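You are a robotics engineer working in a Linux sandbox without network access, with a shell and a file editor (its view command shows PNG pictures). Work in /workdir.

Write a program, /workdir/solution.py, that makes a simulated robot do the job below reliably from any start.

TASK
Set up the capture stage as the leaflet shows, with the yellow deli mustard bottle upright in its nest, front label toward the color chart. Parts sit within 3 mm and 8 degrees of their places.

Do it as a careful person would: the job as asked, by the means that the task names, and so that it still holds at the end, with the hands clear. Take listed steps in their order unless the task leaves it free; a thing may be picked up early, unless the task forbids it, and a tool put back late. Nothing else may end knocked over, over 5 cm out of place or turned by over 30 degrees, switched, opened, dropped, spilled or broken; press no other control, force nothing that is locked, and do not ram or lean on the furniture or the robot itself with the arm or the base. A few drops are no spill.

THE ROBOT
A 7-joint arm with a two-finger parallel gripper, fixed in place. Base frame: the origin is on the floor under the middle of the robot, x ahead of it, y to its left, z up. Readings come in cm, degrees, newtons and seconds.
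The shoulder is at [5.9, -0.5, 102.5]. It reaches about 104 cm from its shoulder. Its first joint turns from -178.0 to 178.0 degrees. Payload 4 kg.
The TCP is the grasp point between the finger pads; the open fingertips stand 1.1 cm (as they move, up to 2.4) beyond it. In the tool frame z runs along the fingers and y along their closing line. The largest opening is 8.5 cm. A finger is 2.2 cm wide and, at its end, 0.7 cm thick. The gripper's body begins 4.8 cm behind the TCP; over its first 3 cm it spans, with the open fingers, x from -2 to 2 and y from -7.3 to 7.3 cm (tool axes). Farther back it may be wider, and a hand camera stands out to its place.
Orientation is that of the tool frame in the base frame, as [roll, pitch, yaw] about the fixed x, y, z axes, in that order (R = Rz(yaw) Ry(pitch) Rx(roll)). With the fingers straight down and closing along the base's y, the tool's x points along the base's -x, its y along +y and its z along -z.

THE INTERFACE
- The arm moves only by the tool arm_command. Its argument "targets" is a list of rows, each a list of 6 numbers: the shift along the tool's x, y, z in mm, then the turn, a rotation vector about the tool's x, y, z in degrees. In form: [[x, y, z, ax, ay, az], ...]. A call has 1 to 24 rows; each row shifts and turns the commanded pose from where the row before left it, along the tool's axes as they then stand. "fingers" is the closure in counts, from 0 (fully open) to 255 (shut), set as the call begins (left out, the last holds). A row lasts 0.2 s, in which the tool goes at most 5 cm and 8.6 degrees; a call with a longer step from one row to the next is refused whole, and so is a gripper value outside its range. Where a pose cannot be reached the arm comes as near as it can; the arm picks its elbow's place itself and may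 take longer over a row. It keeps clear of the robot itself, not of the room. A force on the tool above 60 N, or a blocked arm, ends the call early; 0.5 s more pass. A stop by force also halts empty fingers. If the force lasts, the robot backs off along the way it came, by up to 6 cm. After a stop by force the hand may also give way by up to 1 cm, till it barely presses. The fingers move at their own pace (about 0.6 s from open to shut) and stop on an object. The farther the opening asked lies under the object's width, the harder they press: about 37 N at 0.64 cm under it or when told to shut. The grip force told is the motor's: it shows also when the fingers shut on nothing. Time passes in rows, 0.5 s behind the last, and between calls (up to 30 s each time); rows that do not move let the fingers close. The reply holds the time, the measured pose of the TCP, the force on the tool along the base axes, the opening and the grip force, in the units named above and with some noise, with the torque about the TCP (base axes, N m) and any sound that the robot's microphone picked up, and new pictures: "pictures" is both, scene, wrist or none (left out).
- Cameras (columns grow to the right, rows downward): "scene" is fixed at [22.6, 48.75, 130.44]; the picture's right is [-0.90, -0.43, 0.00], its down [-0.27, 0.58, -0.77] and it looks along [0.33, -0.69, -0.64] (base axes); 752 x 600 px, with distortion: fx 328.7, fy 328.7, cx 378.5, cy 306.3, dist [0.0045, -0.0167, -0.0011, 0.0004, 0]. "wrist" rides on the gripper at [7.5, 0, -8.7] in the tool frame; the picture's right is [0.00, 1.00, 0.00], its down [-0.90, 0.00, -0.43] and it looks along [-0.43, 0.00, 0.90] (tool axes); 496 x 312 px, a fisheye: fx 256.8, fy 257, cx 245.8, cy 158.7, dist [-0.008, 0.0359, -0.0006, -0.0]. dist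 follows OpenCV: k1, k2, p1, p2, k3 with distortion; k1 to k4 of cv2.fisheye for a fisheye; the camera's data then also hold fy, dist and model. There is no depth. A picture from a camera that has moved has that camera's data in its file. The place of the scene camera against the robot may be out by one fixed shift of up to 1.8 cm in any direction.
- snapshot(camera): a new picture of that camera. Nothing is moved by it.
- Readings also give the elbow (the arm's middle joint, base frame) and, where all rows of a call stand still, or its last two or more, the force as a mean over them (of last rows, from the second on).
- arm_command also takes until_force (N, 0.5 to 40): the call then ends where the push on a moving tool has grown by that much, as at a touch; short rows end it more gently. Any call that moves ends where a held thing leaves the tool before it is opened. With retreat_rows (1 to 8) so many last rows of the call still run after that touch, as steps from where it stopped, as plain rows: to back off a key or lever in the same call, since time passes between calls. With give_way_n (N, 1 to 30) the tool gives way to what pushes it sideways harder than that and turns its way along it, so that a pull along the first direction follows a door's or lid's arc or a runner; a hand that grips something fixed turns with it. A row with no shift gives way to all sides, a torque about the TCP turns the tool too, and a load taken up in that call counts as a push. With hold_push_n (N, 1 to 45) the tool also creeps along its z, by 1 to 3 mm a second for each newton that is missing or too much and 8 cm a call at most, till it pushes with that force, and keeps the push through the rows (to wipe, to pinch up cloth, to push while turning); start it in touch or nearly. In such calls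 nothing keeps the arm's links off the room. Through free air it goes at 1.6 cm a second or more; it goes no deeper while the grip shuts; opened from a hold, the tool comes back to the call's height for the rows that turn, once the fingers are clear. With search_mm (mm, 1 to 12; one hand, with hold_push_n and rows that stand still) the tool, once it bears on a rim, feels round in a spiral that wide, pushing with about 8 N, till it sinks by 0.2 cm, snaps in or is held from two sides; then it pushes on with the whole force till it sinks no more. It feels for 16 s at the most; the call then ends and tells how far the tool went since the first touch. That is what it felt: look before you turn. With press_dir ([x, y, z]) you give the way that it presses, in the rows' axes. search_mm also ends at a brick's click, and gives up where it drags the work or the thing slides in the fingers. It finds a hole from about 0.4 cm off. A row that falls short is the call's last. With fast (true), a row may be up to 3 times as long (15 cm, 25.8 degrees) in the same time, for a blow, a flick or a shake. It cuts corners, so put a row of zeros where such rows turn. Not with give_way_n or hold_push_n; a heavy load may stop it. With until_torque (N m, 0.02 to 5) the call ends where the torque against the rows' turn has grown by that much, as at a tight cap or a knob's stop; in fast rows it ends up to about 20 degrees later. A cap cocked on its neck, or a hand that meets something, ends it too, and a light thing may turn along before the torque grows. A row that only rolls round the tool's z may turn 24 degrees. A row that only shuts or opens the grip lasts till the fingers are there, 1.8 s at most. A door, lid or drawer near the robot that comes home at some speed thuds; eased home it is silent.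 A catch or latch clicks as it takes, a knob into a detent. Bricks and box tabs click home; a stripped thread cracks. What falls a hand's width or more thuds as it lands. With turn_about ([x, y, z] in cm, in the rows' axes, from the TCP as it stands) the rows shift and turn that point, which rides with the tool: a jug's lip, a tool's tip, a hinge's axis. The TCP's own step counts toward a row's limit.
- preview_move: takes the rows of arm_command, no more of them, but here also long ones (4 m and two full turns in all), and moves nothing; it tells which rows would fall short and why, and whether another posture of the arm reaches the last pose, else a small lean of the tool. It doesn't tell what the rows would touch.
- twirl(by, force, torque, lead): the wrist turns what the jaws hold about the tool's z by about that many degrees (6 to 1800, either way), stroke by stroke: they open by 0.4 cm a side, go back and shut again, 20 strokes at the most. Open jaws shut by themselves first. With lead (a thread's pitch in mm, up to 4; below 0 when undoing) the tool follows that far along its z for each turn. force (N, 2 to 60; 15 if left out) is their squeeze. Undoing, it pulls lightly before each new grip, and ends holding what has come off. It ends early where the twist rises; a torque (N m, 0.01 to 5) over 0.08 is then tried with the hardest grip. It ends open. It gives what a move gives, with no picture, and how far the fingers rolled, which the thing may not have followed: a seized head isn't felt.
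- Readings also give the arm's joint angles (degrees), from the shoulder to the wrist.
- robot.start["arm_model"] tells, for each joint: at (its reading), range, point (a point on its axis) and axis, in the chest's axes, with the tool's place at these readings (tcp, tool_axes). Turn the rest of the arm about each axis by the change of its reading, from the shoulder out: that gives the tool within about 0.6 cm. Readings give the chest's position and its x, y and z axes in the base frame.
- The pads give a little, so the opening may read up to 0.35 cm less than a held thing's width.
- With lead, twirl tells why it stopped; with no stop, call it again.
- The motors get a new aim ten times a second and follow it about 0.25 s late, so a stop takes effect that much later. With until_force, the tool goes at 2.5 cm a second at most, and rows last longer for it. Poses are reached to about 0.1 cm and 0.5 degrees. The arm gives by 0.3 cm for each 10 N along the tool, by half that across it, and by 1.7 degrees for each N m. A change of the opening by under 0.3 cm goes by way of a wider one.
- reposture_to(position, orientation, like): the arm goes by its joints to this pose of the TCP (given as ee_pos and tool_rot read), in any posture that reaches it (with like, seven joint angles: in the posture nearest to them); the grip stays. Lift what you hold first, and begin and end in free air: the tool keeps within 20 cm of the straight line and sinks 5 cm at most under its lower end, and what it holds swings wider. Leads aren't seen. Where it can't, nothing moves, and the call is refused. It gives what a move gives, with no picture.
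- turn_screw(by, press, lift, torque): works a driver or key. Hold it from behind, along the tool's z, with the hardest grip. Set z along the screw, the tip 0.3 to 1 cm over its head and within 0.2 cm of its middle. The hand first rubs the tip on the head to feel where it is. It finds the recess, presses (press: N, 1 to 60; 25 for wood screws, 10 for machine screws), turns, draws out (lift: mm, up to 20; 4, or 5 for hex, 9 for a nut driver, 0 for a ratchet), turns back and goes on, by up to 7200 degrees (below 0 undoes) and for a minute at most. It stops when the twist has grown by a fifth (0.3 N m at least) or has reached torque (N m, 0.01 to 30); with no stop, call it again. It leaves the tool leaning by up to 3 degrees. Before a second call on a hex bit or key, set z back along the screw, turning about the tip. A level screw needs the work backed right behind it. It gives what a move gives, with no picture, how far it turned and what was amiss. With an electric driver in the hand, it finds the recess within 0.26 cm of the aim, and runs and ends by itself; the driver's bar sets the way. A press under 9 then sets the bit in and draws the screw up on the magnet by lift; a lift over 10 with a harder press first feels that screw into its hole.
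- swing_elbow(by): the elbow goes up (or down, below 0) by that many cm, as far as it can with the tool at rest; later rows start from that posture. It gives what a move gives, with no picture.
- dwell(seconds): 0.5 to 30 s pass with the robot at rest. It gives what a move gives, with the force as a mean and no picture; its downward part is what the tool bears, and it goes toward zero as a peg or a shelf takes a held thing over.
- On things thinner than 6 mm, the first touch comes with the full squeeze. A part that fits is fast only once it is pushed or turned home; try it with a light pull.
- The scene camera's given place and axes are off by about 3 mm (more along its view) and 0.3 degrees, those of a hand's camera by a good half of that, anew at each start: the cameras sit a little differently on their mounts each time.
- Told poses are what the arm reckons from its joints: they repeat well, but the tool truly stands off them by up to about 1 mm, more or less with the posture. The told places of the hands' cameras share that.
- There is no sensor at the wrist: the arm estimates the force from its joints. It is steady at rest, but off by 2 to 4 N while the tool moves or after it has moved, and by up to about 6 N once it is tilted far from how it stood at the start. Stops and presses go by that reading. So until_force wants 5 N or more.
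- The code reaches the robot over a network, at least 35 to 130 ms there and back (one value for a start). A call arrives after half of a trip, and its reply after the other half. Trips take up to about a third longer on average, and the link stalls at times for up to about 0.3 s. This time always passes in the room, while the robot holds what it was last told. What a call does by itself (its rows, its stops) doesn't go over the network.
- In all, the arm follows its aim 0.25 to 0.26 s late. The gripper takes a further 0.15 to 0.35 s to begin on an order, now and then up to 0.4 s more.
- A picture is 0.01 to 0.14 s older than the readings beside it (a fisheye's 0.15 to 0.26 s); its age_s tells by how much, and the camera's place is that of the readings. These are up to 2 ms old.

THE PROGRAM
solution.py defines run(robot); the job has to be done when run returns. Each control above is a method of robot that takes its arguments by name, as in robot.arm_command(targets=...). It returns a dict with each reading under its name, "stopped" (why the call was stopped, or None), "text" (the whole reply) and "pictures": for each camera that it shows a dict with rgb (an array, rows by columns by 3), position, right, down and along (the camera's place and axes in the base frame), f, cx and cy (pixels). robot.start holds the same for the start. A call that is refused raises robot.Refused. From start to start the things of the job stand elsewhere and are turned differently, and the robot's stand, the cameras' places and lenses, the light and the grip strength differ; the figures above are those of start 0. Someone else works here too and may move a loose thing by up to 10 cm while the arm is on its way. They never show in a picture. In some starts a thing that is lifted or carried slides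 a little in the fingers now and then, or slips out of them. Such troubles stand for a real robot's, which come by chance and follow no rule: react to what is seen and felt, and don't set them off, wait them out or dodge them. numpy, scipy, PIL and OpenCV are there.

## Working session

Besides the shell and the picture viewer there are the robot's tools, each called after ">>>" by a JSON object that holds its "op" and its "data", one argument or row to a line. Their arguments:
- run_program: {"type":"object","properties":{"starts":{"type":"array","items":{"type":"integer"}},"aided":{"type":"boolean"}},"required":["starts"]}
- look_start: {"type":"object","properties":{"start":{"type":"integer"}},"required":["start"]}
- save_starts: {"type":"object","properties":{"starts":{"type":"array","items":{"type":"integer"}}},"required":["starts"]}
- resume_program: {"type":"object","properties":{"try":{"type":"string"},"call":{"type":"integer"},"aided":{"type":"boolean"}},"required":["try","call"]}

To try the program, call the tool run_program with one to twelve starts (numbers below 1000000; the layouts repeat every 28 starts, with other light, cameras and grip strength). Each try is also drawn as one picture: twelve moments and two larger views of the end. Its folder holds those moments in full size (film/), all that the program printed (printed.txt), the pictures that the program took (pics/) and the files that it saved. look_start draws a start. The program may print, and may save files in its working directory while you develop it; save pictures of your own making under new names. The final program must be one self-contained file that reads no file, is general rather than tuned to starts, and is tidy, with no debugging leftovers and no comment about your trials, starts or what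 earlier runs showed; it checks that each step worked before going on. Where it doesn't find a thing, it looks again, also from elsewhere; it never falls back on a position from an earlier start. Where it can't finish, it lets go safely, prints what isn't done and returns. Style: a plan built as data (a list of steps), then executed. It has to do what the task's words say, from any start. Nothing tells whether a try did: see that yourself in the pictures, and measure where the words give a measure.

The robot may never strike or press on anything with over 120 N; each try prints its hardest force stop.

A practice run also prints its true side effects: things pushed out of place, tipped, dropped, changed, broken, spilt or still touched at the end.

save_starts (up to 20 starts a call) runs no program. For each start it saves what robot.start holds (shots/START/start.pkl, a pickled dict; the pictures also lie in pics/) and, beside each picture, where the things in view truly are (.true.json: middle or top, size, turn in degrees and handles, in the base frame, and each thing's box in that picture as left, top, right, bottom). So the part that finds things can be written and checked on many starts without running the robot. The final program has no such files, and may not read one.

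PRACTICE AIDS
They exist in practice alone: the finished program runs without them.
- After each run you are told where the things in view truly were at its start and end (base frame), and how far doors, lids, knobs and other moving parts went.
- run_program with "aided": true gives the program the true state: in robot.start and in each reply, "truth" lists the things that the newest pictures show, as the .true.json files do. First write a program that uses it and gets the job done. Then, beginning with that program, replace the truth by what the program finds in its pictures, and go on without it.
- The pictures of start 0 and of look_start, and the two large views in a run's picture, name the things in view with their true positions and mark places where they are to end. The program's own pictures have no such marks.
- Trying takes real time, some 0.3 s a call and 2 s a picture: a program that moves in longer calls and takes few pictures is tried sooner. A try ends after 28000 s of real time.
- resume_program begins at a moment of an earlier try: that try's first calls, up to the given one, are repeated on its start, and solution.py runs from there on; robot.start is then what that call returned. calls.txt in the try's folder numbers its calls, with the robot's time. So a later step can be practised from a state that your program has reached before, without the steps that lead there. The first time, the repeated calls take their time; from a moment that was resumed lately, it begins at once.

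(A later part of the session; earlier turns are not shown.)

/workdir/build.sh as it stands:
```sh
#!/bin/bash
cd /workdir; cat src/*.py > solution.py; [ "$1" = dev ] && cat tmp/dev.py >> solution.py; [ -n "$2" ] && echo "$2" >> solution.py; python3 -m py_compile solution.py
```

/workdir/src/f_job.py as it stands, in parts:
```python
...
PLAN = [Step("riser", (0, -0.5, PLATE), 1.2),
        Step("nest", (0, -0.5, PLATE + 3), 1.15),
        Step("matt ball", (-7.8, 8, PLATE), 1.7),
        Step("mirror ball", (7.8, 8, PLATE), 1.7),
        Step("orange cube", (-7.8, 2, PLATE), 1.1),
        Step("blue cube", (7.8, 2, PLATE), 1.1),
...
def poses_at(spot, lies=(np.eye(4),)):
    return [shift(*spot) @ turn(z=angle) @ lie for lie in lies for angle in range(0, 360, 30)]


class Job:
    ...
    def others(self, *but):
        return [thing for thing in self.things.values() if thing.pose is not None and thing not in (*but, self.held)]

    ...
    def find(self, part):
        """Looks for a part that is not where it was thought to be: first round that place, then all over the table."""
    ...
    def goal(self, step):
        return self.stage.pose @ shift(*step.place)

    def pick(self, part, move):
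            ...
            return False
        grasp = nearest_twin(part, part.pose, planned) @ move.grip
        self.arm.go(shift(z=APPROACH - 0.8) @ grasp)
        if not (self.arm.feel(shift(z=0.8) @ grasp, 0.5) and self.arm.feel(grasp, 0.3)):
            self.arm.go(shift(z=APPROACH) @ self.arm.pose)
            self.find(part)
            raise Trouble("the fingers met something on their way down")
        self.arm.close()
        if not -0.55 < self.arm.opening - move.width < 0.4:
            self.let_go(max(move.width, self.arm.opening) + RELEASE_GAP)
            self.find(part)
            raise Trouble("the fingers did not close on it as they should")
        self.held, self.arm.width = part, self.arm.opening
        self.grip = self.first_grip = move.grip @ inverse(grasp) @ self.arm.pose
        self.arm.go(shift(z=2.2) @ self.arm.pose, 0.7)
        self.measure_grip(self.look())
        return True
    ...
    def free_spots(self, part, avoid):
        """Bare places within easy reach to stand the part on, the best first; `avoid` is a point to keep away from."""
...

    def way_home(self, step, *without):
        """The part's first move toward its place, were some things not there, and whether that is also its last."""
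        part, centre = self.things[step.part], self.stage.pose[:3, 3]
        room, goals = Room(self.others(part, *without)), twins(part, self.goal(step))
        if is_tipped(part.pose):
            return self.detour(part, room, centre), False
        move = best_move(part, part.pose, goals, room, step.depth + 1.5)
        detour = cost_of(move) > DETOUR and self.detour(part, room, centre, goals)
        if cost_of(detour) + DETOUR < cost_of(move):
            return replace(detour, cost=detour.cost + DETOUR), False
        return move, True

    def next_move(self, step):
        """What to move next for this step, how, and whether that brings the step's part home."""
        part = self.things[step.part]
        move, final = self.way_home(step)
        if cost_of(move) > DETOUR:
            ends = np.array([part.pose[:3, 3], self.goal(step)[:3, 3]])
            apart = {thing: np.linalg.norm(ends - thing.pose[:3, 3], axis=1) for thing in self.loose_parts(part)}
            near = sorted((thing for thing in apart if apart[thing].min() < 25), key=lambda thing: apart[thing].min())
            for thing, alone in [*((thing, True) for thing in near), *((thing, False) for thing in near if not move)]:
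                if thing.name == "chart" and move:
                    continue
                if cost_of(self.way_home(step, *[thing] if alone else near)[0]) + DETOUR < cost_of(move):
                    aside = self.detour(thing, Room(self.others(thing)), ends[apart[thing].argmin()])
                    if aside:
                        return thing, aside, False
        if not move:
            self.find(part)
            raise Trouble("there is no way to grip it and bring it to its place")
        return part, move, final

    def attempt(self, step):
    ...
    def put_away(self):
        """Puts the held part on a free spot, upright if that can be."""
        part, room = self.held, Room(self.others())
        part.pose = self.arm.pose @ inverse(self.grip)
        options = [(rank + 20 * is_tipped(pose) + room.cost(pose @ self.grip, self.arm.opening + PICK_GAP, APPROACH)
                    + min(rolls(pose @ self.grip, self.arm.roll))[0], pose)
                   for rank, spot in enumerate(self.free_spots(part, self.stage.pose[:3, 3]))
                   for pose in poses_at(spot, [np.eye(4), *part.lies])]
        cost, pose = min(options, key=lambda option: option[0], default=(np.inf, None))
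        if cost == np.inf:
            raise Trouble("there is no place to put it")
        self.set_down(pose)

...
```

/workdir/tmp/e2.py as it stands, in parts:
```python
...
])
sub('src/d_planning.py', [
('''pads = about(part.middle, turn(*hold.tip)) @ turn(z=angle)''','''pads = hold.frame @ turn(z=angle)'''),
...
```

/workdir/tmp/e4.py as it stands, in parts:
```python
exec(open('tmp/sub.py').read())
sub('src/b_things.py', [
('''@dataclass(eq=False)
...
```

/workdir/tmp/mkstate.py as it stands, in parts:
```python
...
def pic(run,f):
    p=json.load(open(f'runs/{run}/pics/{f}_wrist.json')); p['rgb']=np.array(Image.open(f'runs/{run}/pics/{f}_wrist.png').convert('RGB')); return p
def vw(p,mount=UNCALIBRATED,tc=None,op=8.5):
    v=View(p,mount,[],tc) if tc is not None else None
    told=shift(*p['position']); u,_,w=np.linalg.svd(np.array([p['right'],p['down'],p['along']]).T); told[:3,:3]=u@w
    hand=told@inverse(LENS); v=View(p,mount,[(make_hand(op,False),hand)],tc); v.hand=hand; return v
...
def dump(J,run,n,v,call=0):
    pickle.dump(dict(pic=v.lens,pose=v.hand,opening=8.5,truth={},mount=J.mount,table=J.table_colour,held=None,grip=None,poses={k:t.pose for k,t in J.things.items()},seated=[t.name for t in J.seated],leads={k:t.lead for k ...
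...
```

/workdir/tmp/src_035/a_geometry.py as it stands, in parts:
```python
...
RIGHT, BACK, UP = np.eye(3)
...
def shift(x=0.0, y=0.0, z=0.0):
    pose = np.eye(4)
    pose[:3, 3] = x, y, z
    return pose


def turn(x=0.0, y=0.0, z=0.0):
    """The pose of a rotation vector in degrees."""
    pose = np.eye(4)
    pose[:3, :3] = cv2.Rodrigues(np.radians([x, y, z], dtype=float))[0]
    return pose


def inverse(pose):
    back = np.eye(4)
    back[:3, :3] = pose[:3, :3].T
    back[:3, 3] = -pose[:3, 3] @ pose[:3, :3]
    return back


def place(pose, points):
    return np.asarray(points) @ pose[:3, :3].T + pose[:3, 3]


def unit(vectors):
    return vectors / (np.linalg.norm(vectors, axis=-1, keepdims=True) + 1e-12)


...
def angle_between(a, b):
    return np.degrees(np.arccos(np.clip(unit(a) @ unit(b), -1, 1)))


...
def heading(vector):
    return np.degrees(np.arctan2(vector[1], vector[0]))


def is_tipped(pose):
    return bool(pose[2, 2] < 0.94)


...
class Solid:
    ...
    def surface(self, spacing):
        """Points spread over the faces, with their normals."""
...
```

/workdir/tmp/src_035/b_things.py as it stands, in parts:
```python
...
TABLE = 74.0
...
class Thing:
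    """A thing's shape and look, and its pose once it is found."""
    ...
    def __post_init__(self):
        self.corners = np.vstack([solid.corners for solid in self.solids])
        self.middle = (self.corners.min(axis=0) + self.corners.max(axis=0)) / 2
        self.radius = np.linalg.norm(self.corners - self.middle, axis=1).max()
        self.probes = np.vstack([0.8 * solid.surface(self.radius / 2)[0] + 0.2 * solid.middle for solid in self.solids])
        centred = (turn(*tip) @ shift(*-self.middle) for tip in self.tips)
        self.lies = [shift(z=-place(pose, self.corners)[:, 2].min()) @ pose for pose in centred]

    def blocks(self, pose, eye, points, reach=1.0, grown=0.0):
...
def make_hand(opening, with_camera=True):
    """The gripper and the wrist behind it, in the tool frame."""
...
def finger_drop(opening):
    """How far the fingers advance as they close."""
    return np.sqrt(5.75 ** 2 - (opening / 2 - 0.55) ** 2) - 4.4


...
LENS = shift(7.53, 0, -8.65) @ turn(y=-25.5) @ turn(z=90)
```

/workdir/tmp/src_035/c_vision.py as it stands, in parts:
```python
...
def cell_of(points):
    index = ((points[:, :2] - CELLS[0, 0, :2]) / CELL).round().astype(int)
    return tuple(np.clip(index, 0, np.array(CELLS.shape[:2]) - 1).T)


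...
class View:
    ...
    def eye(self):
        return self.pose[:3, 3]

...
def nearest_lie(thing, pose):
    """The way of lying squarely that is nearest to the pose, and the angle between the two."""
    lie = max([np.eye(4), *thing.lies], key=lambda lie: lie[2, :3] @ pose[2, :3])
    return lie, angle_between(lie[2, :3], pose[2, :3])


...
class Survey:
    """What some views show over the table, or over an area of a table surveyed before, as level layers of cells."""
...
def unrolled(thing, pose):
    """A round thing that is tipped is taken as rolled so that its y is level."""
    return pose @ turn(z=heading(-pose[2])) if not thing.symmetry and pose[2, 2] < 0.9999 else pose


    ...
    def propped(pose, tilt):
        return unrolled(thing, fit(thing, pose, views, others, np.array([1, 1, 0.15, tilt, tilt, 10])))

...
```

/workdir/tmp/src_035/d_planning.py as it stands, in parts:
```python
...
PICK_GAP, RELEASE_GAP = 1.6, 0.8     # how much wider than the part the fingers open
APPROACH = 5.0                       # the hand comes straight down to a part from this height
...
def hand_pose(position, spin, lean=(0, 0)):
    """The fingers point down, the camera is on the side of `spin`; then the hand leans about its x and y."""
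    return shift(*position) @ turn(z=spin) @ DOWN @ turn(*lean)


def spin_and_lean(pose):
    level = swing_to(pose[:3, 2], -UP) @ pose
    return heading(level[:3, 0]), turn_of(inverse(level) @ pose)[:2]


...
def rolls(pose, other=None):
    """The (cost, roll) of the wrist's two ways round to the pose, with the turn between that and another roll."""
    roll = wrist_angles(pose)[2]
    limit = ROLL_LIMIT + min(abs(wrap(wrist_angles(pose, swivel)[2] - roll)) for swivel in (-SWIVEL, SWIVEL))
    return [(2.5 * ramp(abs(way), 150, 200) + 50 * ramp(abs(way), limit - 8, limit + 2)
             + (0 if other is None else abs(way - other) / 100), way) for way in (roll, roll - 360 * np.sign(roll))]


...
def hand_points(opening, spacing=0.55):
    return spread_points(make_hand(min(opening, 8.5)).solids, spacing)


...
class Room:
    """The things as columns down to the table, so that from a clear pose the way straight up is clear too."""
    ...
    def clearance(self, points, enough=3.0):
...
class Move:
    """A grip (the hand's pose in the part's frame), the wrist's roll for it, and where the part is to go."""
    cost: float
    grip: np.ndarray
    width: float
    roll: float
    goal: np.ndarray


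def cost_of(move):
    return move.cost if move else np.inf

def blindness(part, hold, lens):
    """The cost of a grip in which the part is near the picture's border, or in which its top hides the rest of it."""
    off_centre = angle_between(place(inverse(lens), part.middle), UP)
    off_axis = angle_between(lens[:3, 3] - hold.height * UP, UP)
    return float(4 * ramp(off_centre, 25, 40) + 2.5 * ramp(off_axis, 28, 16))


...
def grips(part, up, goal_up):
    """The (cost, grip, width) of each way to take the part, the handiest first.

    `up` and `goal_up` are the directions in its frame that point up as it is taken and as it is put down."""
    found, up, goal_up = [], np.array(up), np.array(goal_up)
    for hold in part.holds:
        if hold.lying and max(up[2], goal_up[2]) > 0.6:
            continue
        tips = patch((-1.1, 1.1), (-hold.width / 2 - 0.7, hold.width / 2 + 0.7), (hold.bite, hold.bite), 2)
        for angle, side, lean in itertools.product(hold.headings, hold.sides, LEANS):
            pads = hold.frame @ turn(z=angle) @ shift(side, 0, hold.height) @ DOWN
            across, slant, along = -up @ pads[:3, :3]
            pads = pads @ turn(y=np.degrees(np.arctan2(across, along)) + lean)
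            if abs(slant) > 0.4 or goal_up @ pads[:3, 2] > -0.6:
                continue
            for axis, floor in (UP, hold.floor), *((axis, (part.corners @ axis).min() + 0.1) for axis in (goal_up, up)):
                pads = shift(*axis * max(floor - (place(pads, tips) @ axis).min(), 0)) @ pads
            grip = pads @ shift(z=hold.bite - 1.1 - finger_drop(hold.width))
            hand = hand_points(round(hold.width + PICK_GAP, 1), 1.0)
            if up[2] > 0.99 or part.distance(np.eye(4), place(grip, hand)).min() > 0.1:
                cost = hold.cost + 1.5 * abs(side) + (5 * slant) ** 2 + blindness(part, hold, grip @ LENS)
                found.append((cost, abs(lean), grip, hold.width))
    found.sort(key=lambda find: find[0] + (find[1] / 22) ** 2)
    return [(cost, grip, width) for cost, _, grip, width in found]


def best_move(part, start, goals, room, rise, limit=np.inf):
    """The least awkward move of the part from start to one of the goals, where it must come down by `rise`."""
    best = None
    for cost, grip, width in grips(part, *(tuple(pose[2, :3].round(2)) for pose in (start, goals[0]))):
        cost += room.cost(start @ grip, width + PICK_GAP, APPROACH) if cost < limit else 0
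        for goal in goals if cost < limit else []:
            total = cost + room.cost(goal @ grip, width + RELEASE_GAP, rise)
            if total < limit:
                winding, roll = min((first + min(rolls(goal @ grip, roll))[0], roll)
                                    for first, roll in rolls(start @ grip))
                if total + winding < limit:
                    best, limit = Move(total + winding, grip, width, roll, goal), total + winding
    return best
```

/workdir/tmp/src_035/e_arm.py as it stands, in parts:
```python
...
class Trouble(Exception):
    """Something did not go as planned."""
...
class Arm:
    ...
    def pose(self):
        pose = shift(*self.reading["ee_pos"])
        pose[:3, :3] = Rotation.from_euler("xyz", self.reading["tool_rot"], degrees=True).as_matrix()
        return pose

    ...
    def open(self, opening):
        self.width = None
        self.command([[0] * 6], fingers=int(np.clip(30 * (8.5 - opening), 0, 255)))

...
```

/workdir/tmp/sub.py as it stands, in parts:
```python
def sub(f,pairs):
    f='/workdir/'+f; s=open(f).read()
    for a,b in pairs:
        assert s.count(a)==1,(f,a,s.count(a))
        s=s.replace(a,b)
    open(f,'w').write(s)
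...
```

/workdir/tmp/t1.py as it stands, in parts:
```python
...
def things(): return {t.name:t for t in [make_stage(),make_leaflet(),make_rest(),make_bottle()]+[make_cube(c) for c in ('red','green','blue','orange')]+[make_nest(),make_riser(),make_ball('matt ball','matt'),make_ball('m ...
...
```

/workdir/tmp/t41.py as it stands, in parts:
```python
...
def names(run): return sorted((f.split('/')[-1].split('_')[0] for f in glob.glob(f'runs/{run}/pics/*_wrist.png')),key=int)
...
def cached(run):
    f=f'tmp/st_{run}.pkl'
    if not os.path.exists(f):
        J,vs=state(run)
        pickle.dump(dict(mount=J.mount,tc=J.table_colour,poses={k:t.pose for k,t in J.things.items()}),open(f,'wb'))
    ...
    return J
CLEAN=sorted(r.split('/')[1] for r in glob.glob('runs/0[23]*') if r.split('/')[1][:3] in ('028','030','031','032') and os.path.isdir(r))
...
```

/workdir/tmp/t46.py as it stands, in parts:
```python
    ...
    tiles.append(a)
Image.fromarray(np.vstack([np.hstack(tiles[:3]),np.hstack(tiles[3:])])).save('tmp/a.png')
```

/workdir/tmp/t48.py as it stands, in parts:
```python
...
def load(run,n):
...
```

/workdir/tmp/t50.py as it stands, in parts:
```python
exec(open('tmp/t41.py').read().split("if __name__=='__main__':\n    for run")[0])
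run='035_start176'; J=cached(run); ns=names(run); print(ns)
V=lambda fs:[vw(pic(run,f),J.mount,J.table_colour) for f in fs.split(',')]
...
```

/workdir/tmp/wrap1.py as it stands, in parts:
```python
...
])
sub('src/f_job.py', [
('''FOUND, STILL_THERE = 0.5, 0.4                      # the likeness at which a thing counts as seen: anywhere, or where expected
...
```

```bash
cd /workdir && cat > tmp/t51.py <<'EOF'
# propped poses: t51.py gen -> tmp/propped.pkl ; t51.py test K -> is there a move?
exec(open('tmp/t41.py').read().split("if __name__=='__main__':\n    for run")[0])
from scipy.optimize import minimize
def fine(room,c,half=16,cell=0.1):
    g=np.arange(-half,half+cell,cell); P=np.stack([*np.meshgrid(c[0]+g,c[1]+g,indexing='ij'),np.zeros((len(g),len(g)))],-1); H=np.full(P.shape[:2],TABLE)
    for start,end,planes in room.columns:
        m=(P[...,0]>=start[0])&(P[...,0]<=end[0])&(P[...,1]>=start[1])&(P[...,1]<=end[1])
        if not m.any(): continue
        lv=P[m]@planes[:,:3].T+planes[:,3]; roof=planes[:,2]>0
        H[m]=np.maximum(H[m],np.minimum((-lv[:,roof]/planes[roof,2]).min(-1),end[2])*(lv[:,~roof].max(-1)<0))
    return lambda pts: H[tuple(np.clip(((pts[:,:2]-c[:2]+half)/cell).round().astype(int),0,len(g)-1).T)]
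COM={'bottle':7.0,'matt ball':6.4,'mirror ball':6.4,'nest':0.95,'riser':1.55}
def drop(t,room,xy,att):
    H=fine(room,xy); com=np.array([0,0,COM.get(t.name,t.middle[2])]); pts=np.vstack([t.corners,*[s.surface(0.25 if t.radius<7 else .4)[0] for s in t.solids]])-com
    def h(a): q=place(turn(a[0],a[1],0)@att,pts)+[*xy,0]; return (H(q)-q[:,2]).max()
    a=np.zeros(2); best=h(a); rng=np.random.default_rng(0)
    for s in (4,)*60+(1.5,)*80+(0.5,)*60:
        b=a+rng.normal(0,s,2); v=h(b)
        if v<best: a,best=b,v
    return shift(*xy,best)@turn(a[0],a[1],0)@att@shift(*-com)
def job_for(run,name):
    J=cached(run); f=f'tmp/tab_{run}.pkl'; ns=names(run)
    J.table=Survey([vw(pic(run,f)) for f in ns[1:7]])
    for s in PLAN:
        if s.part==name: return J,s
        t=J.things[s.part]; t.pose=J.goal(s); J.seated.add(t)
if __name__=='__main__' and sys.argv[1]=='gen':
    out=[]; rng=np.random.default_rng(1)
    for name in ['riser','nest','matt ball','mirror ball','orange cube','red cube','bottle','chart']:
        for run in rng.choice(CLEAN,4,replace=False):
            J,step=job_for(run,name); t=J.things[name]; oth=J.others(t); room=Room(oth); a,b=t.pose[:2,3].copy(),J.goal(step)[:2,3]; k=0; n=0
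            while k<8 and n<200:
                n+=1
                xy=a+(b-a)*min(rng.uniform(0,1.4),1)+rng.normal(0,4,2)
                lie=np.eye(4) if rng.random()<.5 and 'ball' not in name else t.lies[rng.integers(len(t.lies))]
                att=turn(z=rng.uniform(0,360))@lie; att[:3,3]=0
                p=drop(t,room,xy,att); lean=nearest_lie(t,unrolled(t,p))[1]; low=place(p,t.corners)[:,2].min()-TABLE
                if lean>4 and low<1.6 and J.table.in_reach[cell_of(p[None,:3,3])]: out.append((str(run),name,unrolled(t,p),lean)); k+=1
            print(name,run,k,n,flush=True)
    pickle.dump(out,open('tmp/propped.pkl','wb'))
if __name__=='__main__' and sys.argv[1]=='test':
    K=int(sys.argv[2]); cases=pickle.load(open('tmp/propped.pkl','rb')); res=[]; last=None
    for i,(run,name,p,lean) in enumerate(cases):
        if i//8%2!=K: continue
        if last!=(run,name): J,step=job_for(run,name); last=run,name; J.find=lambda part: None
        t=J.things[name]; t.pose=p; t0=time.time()
        try: m=J.next_move(step); ok='ok' if m[0] is t else 'aside'; w=m[1].width; c=m[1].cost
        except Trouble: ok='FAIL'; w=c=0
        res.append((i,ok)); print(i,name,round(lean),ok,w,round(c),round(time.time()-t0),flush=True)
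    pickle.dump(res,open(f'tmp/propped_res{K}.pkl','wb'))
EOF
time python3 tmp/t51.py gen; grep -n "def nearest_lie" -A10 src/c_vision.py; grep -n "def is_possible" -A12 src/c_vision.py;  grep -n "def gap_to_others" -A8 src/c_vision.py
```

```text
riser 031_start121 8 24
riser 030_start114 8 30
riser 032_start128 8 27
riser 030_start112 8 19
nest 031_start118 8 10
nest 028_start101 8 13
nest 030_start108 8 15
nest 030_start109 8 10
matt ball 032_start128 8 19
matt ball 028_start107 8 10
matt ball 030_start114 8 11
matt ball 032_start124 8 14
mirror ball 031_start116 8 11
mirror ball 030_start111 8 14
mirror ball 028_start106 8 20
mirror ball 030_start108 8 17
orange cube 028_start105 8 77
orange cube 030_start114 8 30
orange cube 030_start113 8 39
orange cube 028_start100 8 75
red cube 030_start112 8 23
red cube 032_start125 8 63
red cube 032_start124 8 44
red cube 030_start108 8 17
bottle 028_start100 8 29
bottle 032_start128 8 25
bottle 031_start117 8 24
bottle 028_start105 8 47
chart 030_start109 8 20
chart 030_start108 8 22
chart 030_start113 8 26
chart 032_start129 8 23
341:def nearest_lie(thing, pose):
342-    """The way of lying squarely that is nearest to the pose, and the angle between the two."""
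343-    lie = max([np.eye(4), *thing.lies], key=lambda lie: lie[2, :3] @ pose[2, :3])
344-    return lie, angle_between(lie[2, :3], pose[2, :3])
345-
346-
347-def is_possible(thing, pose, others):
348-    """Whether a part can be at this pose: not within anything, and leaning only if it has something to lean on."""
349-    apart, sunk = gap_to_others(thing, pose, others), TABLE - place(pose, thing.corners)[:, 2].min()
350-    return apart > -0.45 and sunk < 0.55 and (apart < PROP or nearest_lie(thing, pose)[1] < 3)
351-
347:def is_possible(thing, pose, others):
348-    """Whether a part can be at this pose: not within anything, and leaning only if it has something to lean on."""
349-    apart, sunk = gap_to_others(thing, pose, others), TABLE - place(pose, thing.corners)[:, 2].min()
350-    return apart > -0.45 and sunk < 0.55 and (apart < PROP or nearest_lie(thing, pose)[1] < 3)
351-
352-
353-class Survey:
354-    """What some views show over the table, or over an area of a table surveyed before, as level layers of cells."""
355-
356-    def __init__(self, views, table=None, area=WORK_AREA):
357-        self.views, self.layers, self.whole = views, {}, table or self
358-        self.cells = cells_of(area)
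359-        self.clear = [view.clear_of(view.covers, 3) for view in views]
335:def gap_to_others(thing, pose, others):
336-    """How near the thing at this pose comes to another; below zero where it reaches into one or lies under one."""
337-    points = place(pose, np.vstack([thing.middle, *(points for points, _ in skin(thing).values())]))
338-    return min((other.distance(other.pose, np.r_[points, points + 0.6 * UP]).min() for other in others), default=np.inf)
339-
340-
341-def nearest_lie(thing, pose):
342-    """The way of lying squarely that is nearest to the pose, and the angle between the two."""
343-    lie = max([np.eye(4), *thing.lies], key=lambda lie: lie[2, :3] @ pose[2, :3])
real	0m58.628s
user	1m32.157s
sys	0m0.659s
```

```bash
cd /workdir && export OMP_NUM_THREADS=1 OPENBLAS_NUM_THREADS=1; (timeout 570 python3 tmp/t51.py test 0 > tmp/p0.txt 2>&1 & timeout 570 python3 tmp/t51.py test 1 > tmp/p1.txt 2>&1; wait); cat tmp/p0.txt tmp/p1.txt | python3 -c "
import sys,collections,re
c=collections.Counter(); T=collections.defaultdict(list)
for l in sys.stdin:
    m=re.match(r'(\d+) (\D+) (\d+) (\w+) (\S+) (\d+) (\d+)',l)
    if m: c[m[2],m[4]]+=1; T[m[2]].append(int(m[7]))
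    else: print(l)
for k in sorted(c): print(k,c[k])
print({k:max(v) for k,v in T.items()})"
```

```text
('bottle', 'FAIL') 4
('bottle', 'ok') 28
('chart', 'FAIL') 5
('chart', 'ok') 27
('matt ball', 'FAIL') 1
('matt ball', 'ok') 31
('mirror ball', 'FAIL') 1
('mirror ball', 'ok') 31
('nest', 'FAIL') 10
('nest', 'ok') 22
('orange cube', 'FAIL') 2
('orange cube', 'aside') 1
('orange cube', 'ok') 29
('red cube', 'ok') 32
('riser', 'FAIL') 1
('riser', 'aside') 3
('riser', 'ok') 28
{'riser': 7, 'nest': 5, 'matt ball': 6, 'mirror ball': 4, 'orange cube': 30, 'red cube': 5, 'bottle': 1, 'chart': 1}
```

```bash
cd /workdir && cat > tmp/t52.py <<'EOF'
exec(open('tmp/t51.py').read().split("if __name__=='__main__' and")[0])
def render(J,t,extra=(),az=None,S=9,N=210):
    c=place(t.pose,t.middle); lie,_=nearest_lie(t,t.pose); n=t.pose[:3,:3]@lie[2,:3]
    a=heading(n)+60 if az is None else az
    Rv=(turn(z=a)@turn(y=-35))[:3,:3]; eye=Rv[:,0]; ex,ey=Rv[:,1],Rv[:,2]
    im=np.full((N,N,3),225,np.uint8); zb=np.full((N,N),-1e9)
    for o,pose in [(o,o.pose) for o in J.others() if np.linalg.norm(o.pose[:3,3]-c)<28 and o.name!='leaflet']+list(extra):
        col=np.array((60,60,255) if o is t else (60,200,60) if o.name=='hand' else (110,110,110) if o.deck else (220,170,120))
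        for s in o.solids:
            for tri,nr in zip(s.triangles,s.normals):
                q=place(pose,tri)-c; nn=pose[:3,:3]@nr
                if nn@eye<=1e-3: continue
                uv=np.c_[N/2+q@ex*S,N/2-q@ey*S]; m=np.zeros((N,N),np.uint8); cv2.fillConvexPoly(m,uv.round().astype(np.int32),1); v,u=np.nonzero(m)
                d=(nn@q[0]-(u-N/2)/S*(nn@ex)+(v-N/2)/S*(nn@ey))/(nn@eye); d=np.clip(d,(q@eye).min(),(q@eye).max()); k=d>zb[v,u]; zb[v[k],u[k]]=d[k]
                im[v[k],u[k]]=col*(0.55+0.45*abs(nn@unit(np.array([.3,.5,.8]))))
    return im
def sheet(ims,w=6):
    ims=[cv2.copyMakeBorder(i,1,1,1,1,0) for i in ims]
    while len(ims)%w: ims.append(ims[0]*0)
    cv2.imwrite('tmp/a.png',np.vstack([np.hstack(ims[i:i+w]) for i in range(0,len(ims),w)]))
cases=pickle.load(open('tmp/propped.pkl','rb')); fails=sorted(i for K in (0,1) for i,ok in pickle.load(open(f'tmp/propped_res{K}.pkl','rb')) if ok=='FAIL')
if __name__=='__main__':
    ims=[]; print(fails)
    for i in fails:
        run,name,p,lean=cases[i]; J=cached(run)
        for s in PLAN:
            if s.part==name: break
            J.things[s.part].pose=J.goal(s)
        t=J.things[name]; t.pose=p; im=render(J,t); cv2.putText(im,f'{i} {name[:6]} {lean:.0f}',(2,12),0,.45,(255,0,0),1); ims.append(im)
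    sheet(ims)
EOF
python3 tmp/t52.py
```

```text
[12, 32, 35, 39, 43, 44, 45, 51, 57, 60, 63, 86, 106, 137, 148, 192, 196, 197, 198, 228, 244, 245, 248, 250]
```

View /workdir/tmp/a.png

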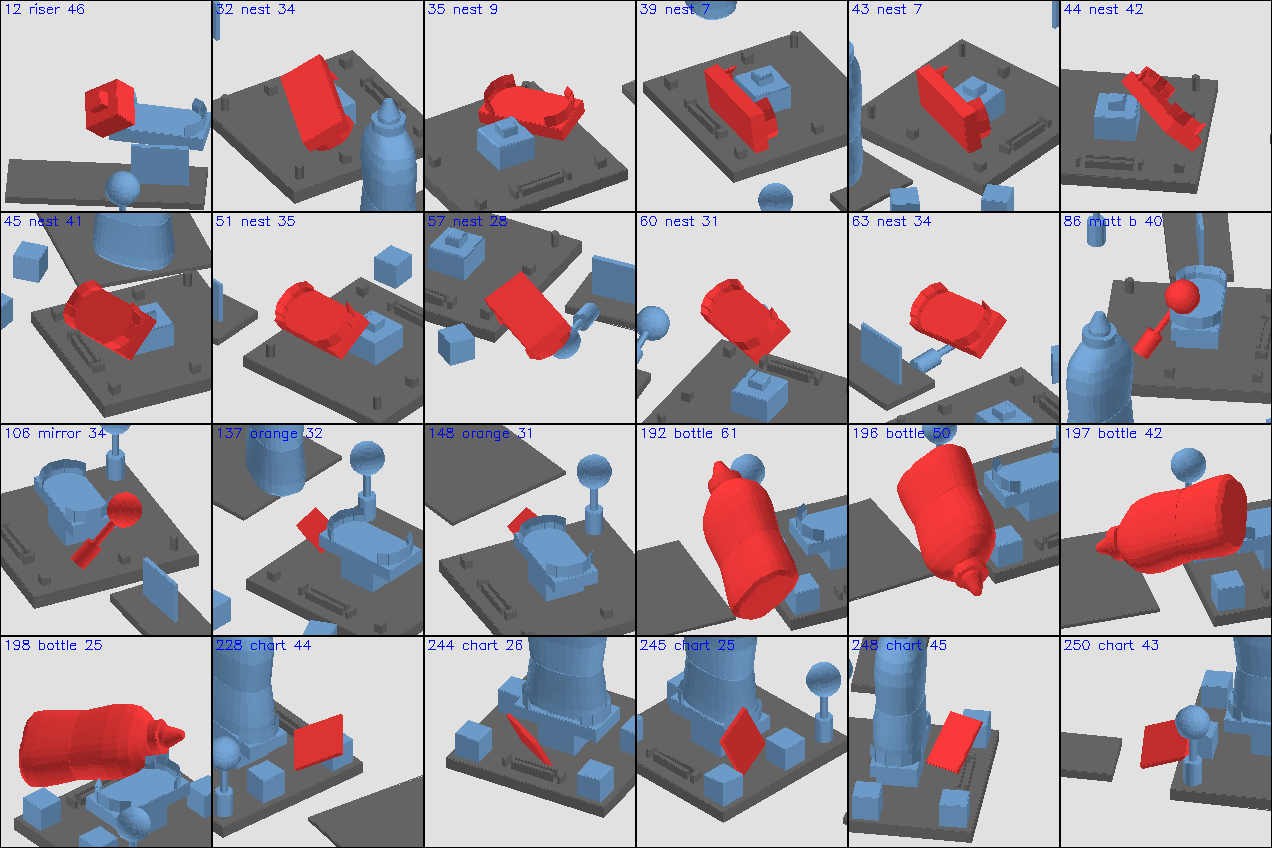

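```bash
cd /workdir && cat tmp/sub.py && cat > tmp/e60.py <<'EOF'
exec(open('tmp/sub.py').read())
sub('src/d_planning.py',[
('''def blindness(part, hold, lens):
    """The cost of a grip in which the part is near the picture's border, or in which its top hides the rest of it."""
    off_centre = angle_between(place(inverse(lens), part.middle), UP)
    off_axis = angle_between(lens[:3, 3] - hold.height * UP, UP)
''','''def blindness(part, height, lens):
    """The cost of a grip in which the part is near the picture's border, or in which its top hides the rest of it."""
    off_centre = angle_between(place(inverse(lens), part.middle), UP)
    off_axis = angle_between(lens[:3, 3] - height * UP, UP)
'''),
('blindness(part, hold, grip @ LENS)','blindness(part, hold.height, grip @ LENS)'),
('''def best_move(part, start, goals, room, rise, limit=np.inf):
    """The least awkward move of the part from start to one of the goals, where it must come down by `rise`."""
    best = None
    for cost, grip, width in grips(part, *(tuple(pose[2, :3].round(2)) for pose in (start, goals[0]))):
''','''def pinches(part):
    """The (cost, grip, width) of each way to take the part as it lies, wherever the pads meet squarely enough on it."""
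    points = place(part.pose, np.vstack([part.corners, *(solid.surface(0.25)[0] for solid in part.solids)]))
    found, itself = [], Room([part])
    for spin, slant, lean in itertools.product(range(0, 360, 15), (0, -20, 20), (0, -25, 25)):
        axes = hand_pose(place(part.pose, part.middle), spin, (slant, lean))
        local = place(inverse(axes), points)
        for side in range(int(local[:, 0].min()), int(local[:, 0].max()) + 1):
            strip = local[abs(local[:, 0] - side) < 1.1] - side * RIGHT
            for tips in strip[:, 2].min() + np.array([0.8, 1.4, 2.2, 3.2]):
                between = strip[strip[:, 2] < tips]
                low, high = between[:, 1].min(), between[:, 1].max()
                a, b = (between[abs(between[:, 1] - end) < 0.15, ::2] for end in (low, high))
                width, bite = high - low, tips - max(a[:, 1].min(), b[:, 1].min())
                skew = np.linalg.norm(np.max([a.min(0) - b.max(0), b.min(0) - a.max(0), (0, 0)], axis=0))
                if 0.3 < width < 6.8 and bite > 0.5 and skew < width / 2 and max(abs(a[:, 0]).min(), abs(b[:, 0]).min()) < 0.8:
                    hand = axes @ shift(side, (low + high) / 2, tips - 1.1 - finger_drop(width))
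                    if itself.clearance(place(hand, hand_points(round(width + PICK_GAP, 1), 1.0)), 0.3) > 0.2:
                        grip = inverse(part.pose) @ hand
                        cost = 12 * skew / width + 2 / min(bite, 1.5) + np.hypot(side, (low + high) / 2)
                        found.append((cost + blindness(part, part.middle[2], grip @ LENS), grip, width))
    return sorted(found, key=lambda find: find[0])


def best_move(part, start, goals, room, rise, limit=np.inf, ways=None):
    """The least awkward move of the part from start to one of the goals, where it must come down by `rise`."""
    best = None
    for cost, grip, width in ways or grips(part, *(tuple(pose[2, :3].round(2)) for pose in (start, goals[0]))):
''')])
sub('src/f_job.py',[
('''    def way_home(self, step, *without):''','''    def rescue(self, part):
        """A move that takes a part which none of its holds serves to a free spot: lying squarely, or else as it is."""
        room, ways = Room(self.others(part)), pinches(part)
        as_it_is = shift(*-place(part.pose, part.middle)) @ part.pose
        as_it_is = shift(z=-place(as_it_is, part.corners)[:, 2].min()) @ as_it_is
        for lie, spot in itertools.product((nearest_lie(part, part.pose)[0], as_it_is), self.free_spots(part, self.stage.pose[:3, 3])[:3]):
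            move = best_move(part, part.pose, poses_at(spot, [lie]), room, APPROACH, ways=ways)
            if move:
                return move
        return None

    def way_home(self, step, *without):'''),
('''        if not move:
            self.find(part)
            raise Trouble("there is no way''','''        if not move:
            move, final = self.rescue(part), False
        if not move:
            self.find(part)
            raise Trouble("there is no way''')])
EOF
python3 tmp/e60.py && ./build.sh && cat > tmp/t53.py <<'EOF'
exec(open('tmp/t52.py').read().split("if __name__=='__main__':\n    ims")[0])
ims=[]; K=int(sys.argv[1])
todo=[(i,*cases[i][:3]) for i in fails]+[(176,'035_start176','nest',None)]
for i,run,name,p in todo[K::2]:
    J,step=job_for(run,name); t=J.things[name]
    if p is None:
        p=J.stage.pose@np.array([[-1,-.08,-.02,-.58],[.09,-.91,-.4,-11.94],[.01,-.4,.92,.67],[0,0,0,1]]); u,_,w=np.linalg.svd(p[:3,:3]); p[:3,:3]=u@w
    t.pose=p; t0=time.time(); n=len(pinches(t)); t1=time.time(); m=J.rescue(t)
    print(i,name,n,'%.0fs %.0fs'%(t1-t0,time.time()-t1),m and (round(m.cost,1),round(m.width,1),np.round(spin_and_lean(p@m.grip)[1]),round(nearest_lie(t,m.goal)[1])),flush=True)
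    ex=[]
    if m:
        h=make_hand(round(m.width+PICK_GAP,1)); ex=[(Thing('hand',h.solids[7::3]),p@m.grip)]
    im=render(J,t,ex,az=m and spin_and_lean(p@m.grip)[0]+20,S=12); cv2.putText(im,f'{i} {name[:6]} '+(f'c{m.cost:.0f} w{m.width:.1f}' if m else 'none'),(2,205),0,.45,(255,0,0),1); ims.append(im)
pickle.dump(ims,open(f'tmp/ims{K}.pkl','wb'))
if K==0:
    time.sleep(1)
EOF
export OMP_NUM_THREADS=1 OPENBLAS_NUM_THREADS=1; (timeout 570 python3 tmp/t53.py 0 > tmp/p0.txt 2>&1 & timeout 570 python3 tmp/t53.py 1 > tmp/p1.txt 2>&1; wait); cat tmp/p0.txt tmp/p1.txt; python3 -c "
exec(open('tmp/t52.py').read().split(\"if __name__=='__main__':\n    ims\")[0])
sheet(pickle.load(open('tmp/ims0.pkl','rb'))+pickle.load(open('tmp/ims1.pkl','rb')),7)"
```

```text
def sub(f,pairs):
    f='/workdir/'+f; s=open(f).read()
    for a,b in pairs:
        assert s.count(a)==1,(f,a,s.count(a))
        s=s.replace(a,b)
    open(f,'w').write(s)
def between(f,a,b,new):
    f='/workdir/'+f; s=open(f).read(); i=s.index(a); j=s.index(b,i) if b else len(s)
    open(f,'w').write(s[:i]+new+s[j:])
12 riser 525 1s 1s (np.float64(4.1), np.float64(4.9), array([20., 25.]), 0)
35 nest 805 1s 1s (np.float64(5.9), np.float64(0.5), array([-0., -0.]), 0)
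43 nest 1039 1s 1s (np.float64(4.7), np.float64(1.8), array([-20.,  25.]), 0)
45 nest 317 1s 1s (np.float64(7.6), np.float64(0.3), array([20.,  0.]), 0)
57 nest 459 1s 1s (np.float64(3.4), np.float64(5.5), array([-20.,   0.]), 0)
63 nest 433 1s 1s (np.float64(5.9), np.float64(5.8), array([20.,  0.]), 0)
106 mirror ball 1553 1s 3s (np.float64(6.7), np.float64(3.8), array([20., -0.]), 0)
148 orange cube 867 0s 1s (np.float64(3.7), np.float64(3.4), array([-20., -25.]), 0)
196 bottle 96 1s 1s (np.float64(8.6), np.float64(3.8), array([-0.,  0.]), 50)
198 bottle 115 1s 1s (np.float64(16.6), np.float64(3.3), array([-0., 25.]), 0)
244 chart 270 0s 1s (np.float64(4.4), np.float64(0.8), array([-20.,  -0.]), 0)
248 chart 341 0s 1s (np.float64(6.8), np.float64(5.0), array([-20., -25.]), 45)
176 nest 362 1s 1s (np.float64(5.9), np.float64(5.5), array([-20.,  -0.]), 0)
32 nest 308 1s 1s (np.float64(4.8), np.float64(5.4), array([20., -0.]), 0)
39 nest 979 1s 1s (np.float64(4.2), np.float64(2.0), array([-20.,   0.]), 0)
44 nest 314 1s 1s (np.float64(7.6), np.float64(2.6), array([-20., -25.]), 0)
51 nest 392 1s 2s (np.float64(8.4), np.float64(0.6), array([-20., -25.]), 0)
60 nest 424 1s 1s (np.float64(5.4), np.float64(5.8), array([20., -0.]), 0)
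86 matt ball 1545 1s 3s (np.float64(6.8), np.float64(3.8), array([20., -0.]), 0)
137 orange cube 866 0s 1s (np.float64(4.2), np.float64(3.2), array([-20.,  -0.]), 0)
192 bottle 288 1s 1s (np.float64(5.9), np.float64(5.4), array([20., -0.]), 61)
197 bottle 25 1s 1s (np.float64(12.6), np.float64(3.1), array([-0.,  0.]), 0)
228 chart 297 0s 1s (np.float64(3.6), np.float64(5.0), array([20., -0.]), 44)
245 chart 430 0s 1s (np.float64(5.2), np.float64(0.8), array([ -0., -25.]), 0)
250 chart 234 0s 1s (np.float64(7.5), np.float64(6.4), array([20.,  0.]), 43)
```

View /workdir/tmp/a.png

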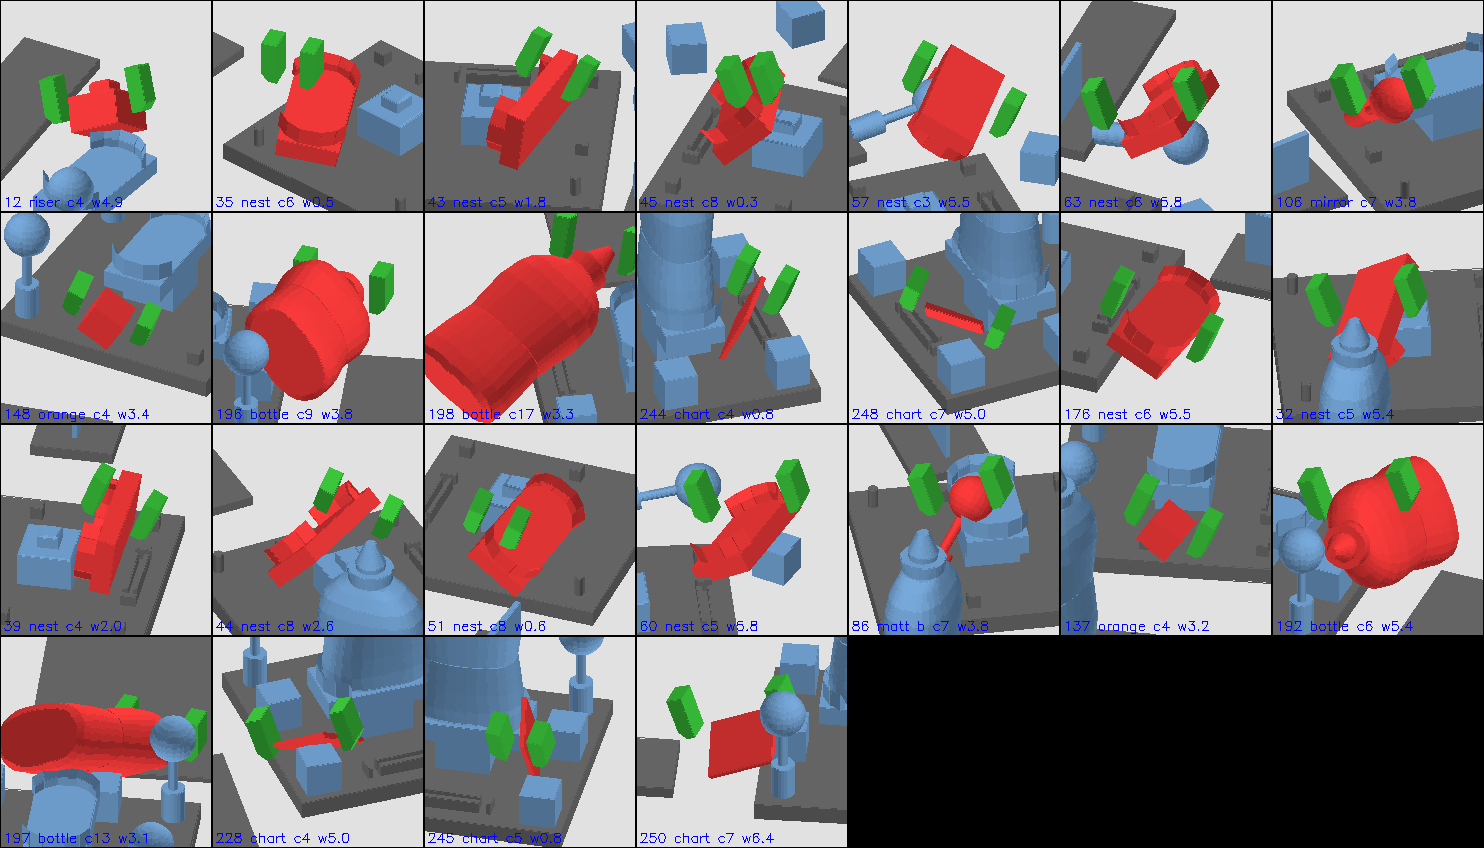

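```bash
cd /workdir && cat > tmp/e61.py <<'EOF'
exec(open('tmp/sub.py').read())
between('src/d_planning.py','def pinches(part):','def best_move(','''def pinch(points, tips):
    """The (cost, width, centre) of closing the pads on the points, in the pads' axes, that lie behind their tips."""
    points = points[points[:, 2] < tips]
    low, high = points[:, 1].min(), points[:, 1].max()
    a, b = (points[abs(points[:, 1] - end) < 0.15, ::2] for end in (low, high))
    width, bite = high - low, tips - max(a[:, 1].min(), b[:, 1].min())
    skew = np.linalg.norm(np.max([a.min(axis=0) - b.max(axis=0), b.min(axis=0) - a.max(axis=0), (0, 0)], axis=0))
    if not 0.3 < width < 6.8 or bite < 0.5 or skew > width / 2 or max(abs(a[:, 0]).min(), abs(b[:, 0]).min()) > 0.8:
        return np.inf, width, 0
    return (12 * skew + 1.5) / width + 2 / min(bite, 1.5) + 8 / np.sqrt(min(len(a), len(b))), width, (low + high) / 2


def pinches(part):
    """Grips for a part that lies so that none of its holds serves: wherever the pads meet on it squarely enough."""
    points = place(part.pose, np.vstack([part.corners, *(solid.surface(0.25)[0] for solid in part.solids)]))
    found, itself = [], Room([part])
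    for spin, slant, lean in itertools.product(range(0, 360, 10), (0, -11, 11, -22, 22), (0, -25, 25)):
        axes = hand_pose(place(part.pose, part.middle), spin, (slant, 0)) @ turn(y=lean)
        local = place(inverse(axes), points)
        for side in range(int(local[:, 0].min()), int(local[:, 0].max()) + 1):
            strip = local[abs(local[:, 0] - side) < 1.1] - side * RIGHT
            for tips in strip[:, 2].min() + np.array([0.8, 1.4, 2.2, 3.2]):
                cost, width, centre = pinch(strip, tips)
                if cost < np.inf:
                    hand = axes @ shift(side, centre, tips - 1.1 - finger_drop(width))
                    if itself.clearance(place(hand, hand_points(round(width + PICK_GAP, 1), 1.0)), 0.3) > 0.2:
                        grip = inverse(part.pose) @ hand
                        cost += np.hypot(side, centre) + blindness(part, part.middle[2], grip @ LENS)
                        found.append((cost, grip, width))
    return sorted(found, key=lambda find: find[0])


''')
sub('src/d_planning.py',[('''    goal: np.ndarray

''','''    goal: np.ndarray
    give: float = 0.55               # by how much the fingers may close beyond the width

''')])
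sub('src/b_things.py',[('''        centred = (turn(*tip) @ shift(*-self.middle) for tip in self.tips)
        self.lies = [shift(z=-place(pose, self.corners)[:, 2].min()) @ pose for pose in centred]
''','''        self.lies = [self.rested(turn(*tip)) for tip in self.tips]

    def rested(self, pose):
        """The pose in which the thing, turned as in this one, rests with its middle over the origin."""
        centred = shift(*-place(pose, self.middle)) @ pose
        return shift(z=-place(centred, self.corners)[:, 2].min()) @ centred
''')])
between('src/f_job.py','    def rescue(self, part):','    def way_home(','''    def rescue(self, part):
        """A move that pinches a part as it can and lays it on a free spot: squarely, or else as it is."""
        room, spots, ways = Room(self.others(part)), self.free_spots(part, self.stage.pose[:3, 3]), pinches(part)
        for lie, spot in itertools.product((nearest_lie(part, part.pose)[0], part.rested(part.pose)), spots[:3]):
            move = best_move(part, part.pose, poses_at(spot, [lie]), room, APPROACH, ways=ways)
            if move:
                return replace(move, give=move.give + move.width / 3)
        return None

''')
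sub('src/f_job.py',[('if not -0.55 < self.arm.opening - move.width < 0.4:','if not -move.give < self.arm.opening - move.width < 0.4:'),
('''        options = [(rank + 20 * is_tipped(pose) + room.cost(pose @ self.grip, self.arm.opening + PICK_GAP, APPROACH)
                    + min(rolls(pose @ self.grip, self.arm.roll))[0], pose)
                   for rank, spot in enumerate(self.free_spots(part, self.stage.pose[:3, 3]))
                   for pose in poses_at(spot, [np.eye(4), *part.lies])]
''','''        options = [(rank + 20 * is_tipped(pose) + room.cost(pose @ self.grip, self.arm.opening + PICK_GAP, APPROACH)
                    + 2 * nearest_lie(part, pose)[1] + min(rolls(pose @ self.grip, self.arm.roll))[0], pose)
                   for rank, spot in enumerate(self.free_spots(part, self.stage.pose[:3, 3]))
                   for pose in poses_at(spot, [np.eye(4), *part.lies, part.rested(part.pose)])]
''')])
EOF
python3 tmp/e61.py && ./build.sh && export OMP_NUM_THREADS=1 OPENBLAS_NUM_THREADS=1; (timeout 570 python3 tmp/t53.py 0 > tmp/p0.txt 2>&1 & timeout 570 python3 tmp/t53.py 1 > tmp/p1.txt 2>&1; wait); cat tmp/p0.txt tmp/p1.txt | sed 's/np.float64//g'; sed -n 100,135p runs/035_start176/calls.txt | cut -c1-130
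```

```text
12 riser 1374 1s 1s ((5.8), (4.7), array([22., -0.]), 0)
35 nest 2163 2s 2s ((8.8), (5.6), array([-11.,  -0.]), 0)
43 nest 2640 2s 2s ((6.1), (1.7), array([-11.,  25.]), 0)
45 nest 821 1s 2s ((12.2), (5.5), array([22.,  0.]), 0)
57 nest 992 1s 2s ((5.4), (5.4), array([-11.,   0.]), 0)
63 nest 944 1s 2s ((10.0), (6.4), array([23., 24.]), 0)
106 mirror ball 3776 2s 6s ((8.1), (3.8), array([-11.,  -0.]), 0)
148 orange cube 2094 1s 1s ((5.9), (3.1), array([-22.,  -0.]), 0)
196 bottle 213 2s 2s ((15.0), (3.8), array([-22.,  -0.]), 0)
198 bottle 286 2s 2s ((20.3), (3.3), array([-0., 25.]), 0)
244 chart 695 1s 1s ((7.7), (0.5), array([-22.,   0.]), 0)
248 chart 856 1s 2s ((8.9), (5.0), array([-11., -25.]), 45)
176 nest 1072 2s 2s ((7.4), (5.3), array([22.,  0.]), 0)
32 nest 632 1s 1s ((6.6), (5.4), array([-22.,   0.]), 0)
39 nest 2668 2s 2s ((5.6), (1.8), array([-11.,  -0.]), 0)
44 nest 751 1s 1s ((10.0), (2.6), array([-11.,  25.]), 0)
51 nest 855 1s 3s ((12.8), (6.1), array([-22.,  -0.]), 0)
60 nest 1068 1s 2s ((7.7), (5.5), array([22.,  0.]), 0)
86 matt ball 3698 1s 6s ((8.8), (3.8), array([ 11., -25.]), 0)
137 orange cube 2013 1s 2s ((6.0), (3.1), array([-22.,   0.]), 0)
192 bottle 655 2s 3s ((8.2), (5.4), array([22.,  0.]), 61)
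197 bottle 54 2s 2s ((14.3), (3.2), array([-0.,  0.]), 0)
228 chart 727 1s 3s ((5.6), (5.1), array([22.,  0.]), 44)
245 chart 1176 1s 1s ((9.0), (0.7), array([ 11., -25.]), 0)
250 chart 609 1s 2s ((9.0), (6.5), array([22.,  0.]), 43)
100 214.2 s arm_command
101 214.9 s arm_command
102 220.3 s arm_command
103 221.0 s arm_command
104 227.2 s arm_command
105 229.8 s arm_command
106 230.6 s arm_command
107 248.1 s arm_command
108 249.7 s arm_command
109 254.9 s arm_command
110 255.7 s arm_command
111 258.1 s arm_command
112 258.9 s arm_command
113 261.9 s arm_command
114 262.7 s arm_command
115 265.9 s arm_command
116 266.7 s arm_command
117 268.7 s arm_command
118 269.4 s arm_command
119 272.1 s arm_command
120 272.9 s arm_command
121 291.6 s arm_command
122 292.4 s arm_command
123 297.1 s arm_command
124 297.9 s arm_command
125 303.9 s arm_command
126 306.8 s arm_command
127 307.6 s arm_command
128 324.0 s arm_command
129 325.5 s arm_command
130 331.2 s reposture_to
131 335.0 s arm_command
132 335.8 s arm_command
133 341.1 s arm_command
134 341.9 s arm_command
135 348.0 s arm_command
```

```bash
cd /workdir && cat > tmp/t54.py <<'EOF'
exec(open('tmp/t41.py').read().split("if __name__=='__main__':\n    for run")[0])
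run='035_start176'; J=cached(run); ns=names(run)
vs=[vw(pic(run,f)) for f in ns[1:7]]; J.table=Survey(vs)
for k in range(6): dump(J,run,k+1,vs[k])
t=J.things['riser']; t.pose=J.goal(PLAN[0]); J.seated.add(t)
nest=J.things['nest']; ws=[vw(pic(run,f),J.mount,J.table_colour) for f in '125,127,131'.split(',')]
nest.pose=None; like,nest.pose=Survey(ws,J.table,((40,70),(-10,22))).best(nest,J.others(nest)); print(like,nest.pose)
dump(J,run,99,ws[0],127)
EOF
python3 tmp/t54.py && ./build.sh dev "RESUME=('035_start176',99,'nest')"
```

```text
0.5603212114146943 [[-0.99 -0.11 -0.03 54.59]
 [ 0.11 -0.91 -0.4   6.56]
 [ 0.01 -0.4   0.92 74.65]
 [ 0.    0.    0.    1.  ]]
```

>>> {"op": "resume_program", "data": {
  "try": "035_start176",
  "call": 127
}}

```text
start 176: the program ran to its end; ended at 865 s after 323 calls; force stops 0; side effects: none; picture: runs/036_start176/film.png
truly, at the start (base frame, cm): capture stage middle [55.4, 18.5, 75.6], turned -2.0 degrees; riser block middle [54.6, -17.8, 76.0], turned -92.0 degrees; bottle nest middle [53.2, -1.4, 75.5], turned 17.0 degrees; deli mustard bottle middle [64.2, 41.9, 83.7], turned -64.0 degrees; red marker cube middle [51.5, 39.7, 75.5], turned 40.0 degrees; green marker cube middle [47.6, 34.0, 75.5], turned -108.0 degrees; blue marker cube middle [51.5, 64.4, 75.5], turned -155.0 degrees; orange marker cube middle [52.3, 47.9, 75.5], turned 20.0 degrees; matt reference ball middle [63.2, -23.4, 78.9], turned -149.0 degrees; mirror reference ball middle [73.7, -4.2, 75.9], turned 91.0 degrees; color chart middle [66.4, 0.1, 77.4], turned -89.0 degrees
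truly, at the end (base frame, cm): capture stage middle [55.4, 18.5, 75.6], turned -2.0 degrees; riser block middle [55.4, 18.0, 77.4], turned -92.0 degrees; bottle nest middle [55.4, 18.0, 79.9], turned -1.0 degrees; deli mustard bottle middle [55.4, 18.0, 89.3], turned -2.0 degrees; red marker cube middle [47.4, 10.9, 76.9], turned -2.0 degrees; green marker cube middle [63.0, 10.5, 76.9], turned 178.0 degrees; blue marker cube middle [63.3, 20.3, 76.9], turned 178.0 degrees; orange marker cube middle [47.7, 20.6, 76.9], turned -2.0 degrees; matt reference ball middle [47.9, 26.7, 80.3], turned -94.0 degrees; mirror reference ball middle [63.4, 26.3, 80.3], turned -156.0 degrees; color chart middle [55.2, 10.7, 77.9], turned -2.0 degrees; capture stage leaflet middle [89.1, 25.1, 87.3], turned -97.0 degrees; small marker board middle [64.2, 41.9, 74.2], turned -89.0 degrees; plywood parts rest middle [66.5, -5.9, 75.0], turned -89.0 degrees
The stage is set up.
```

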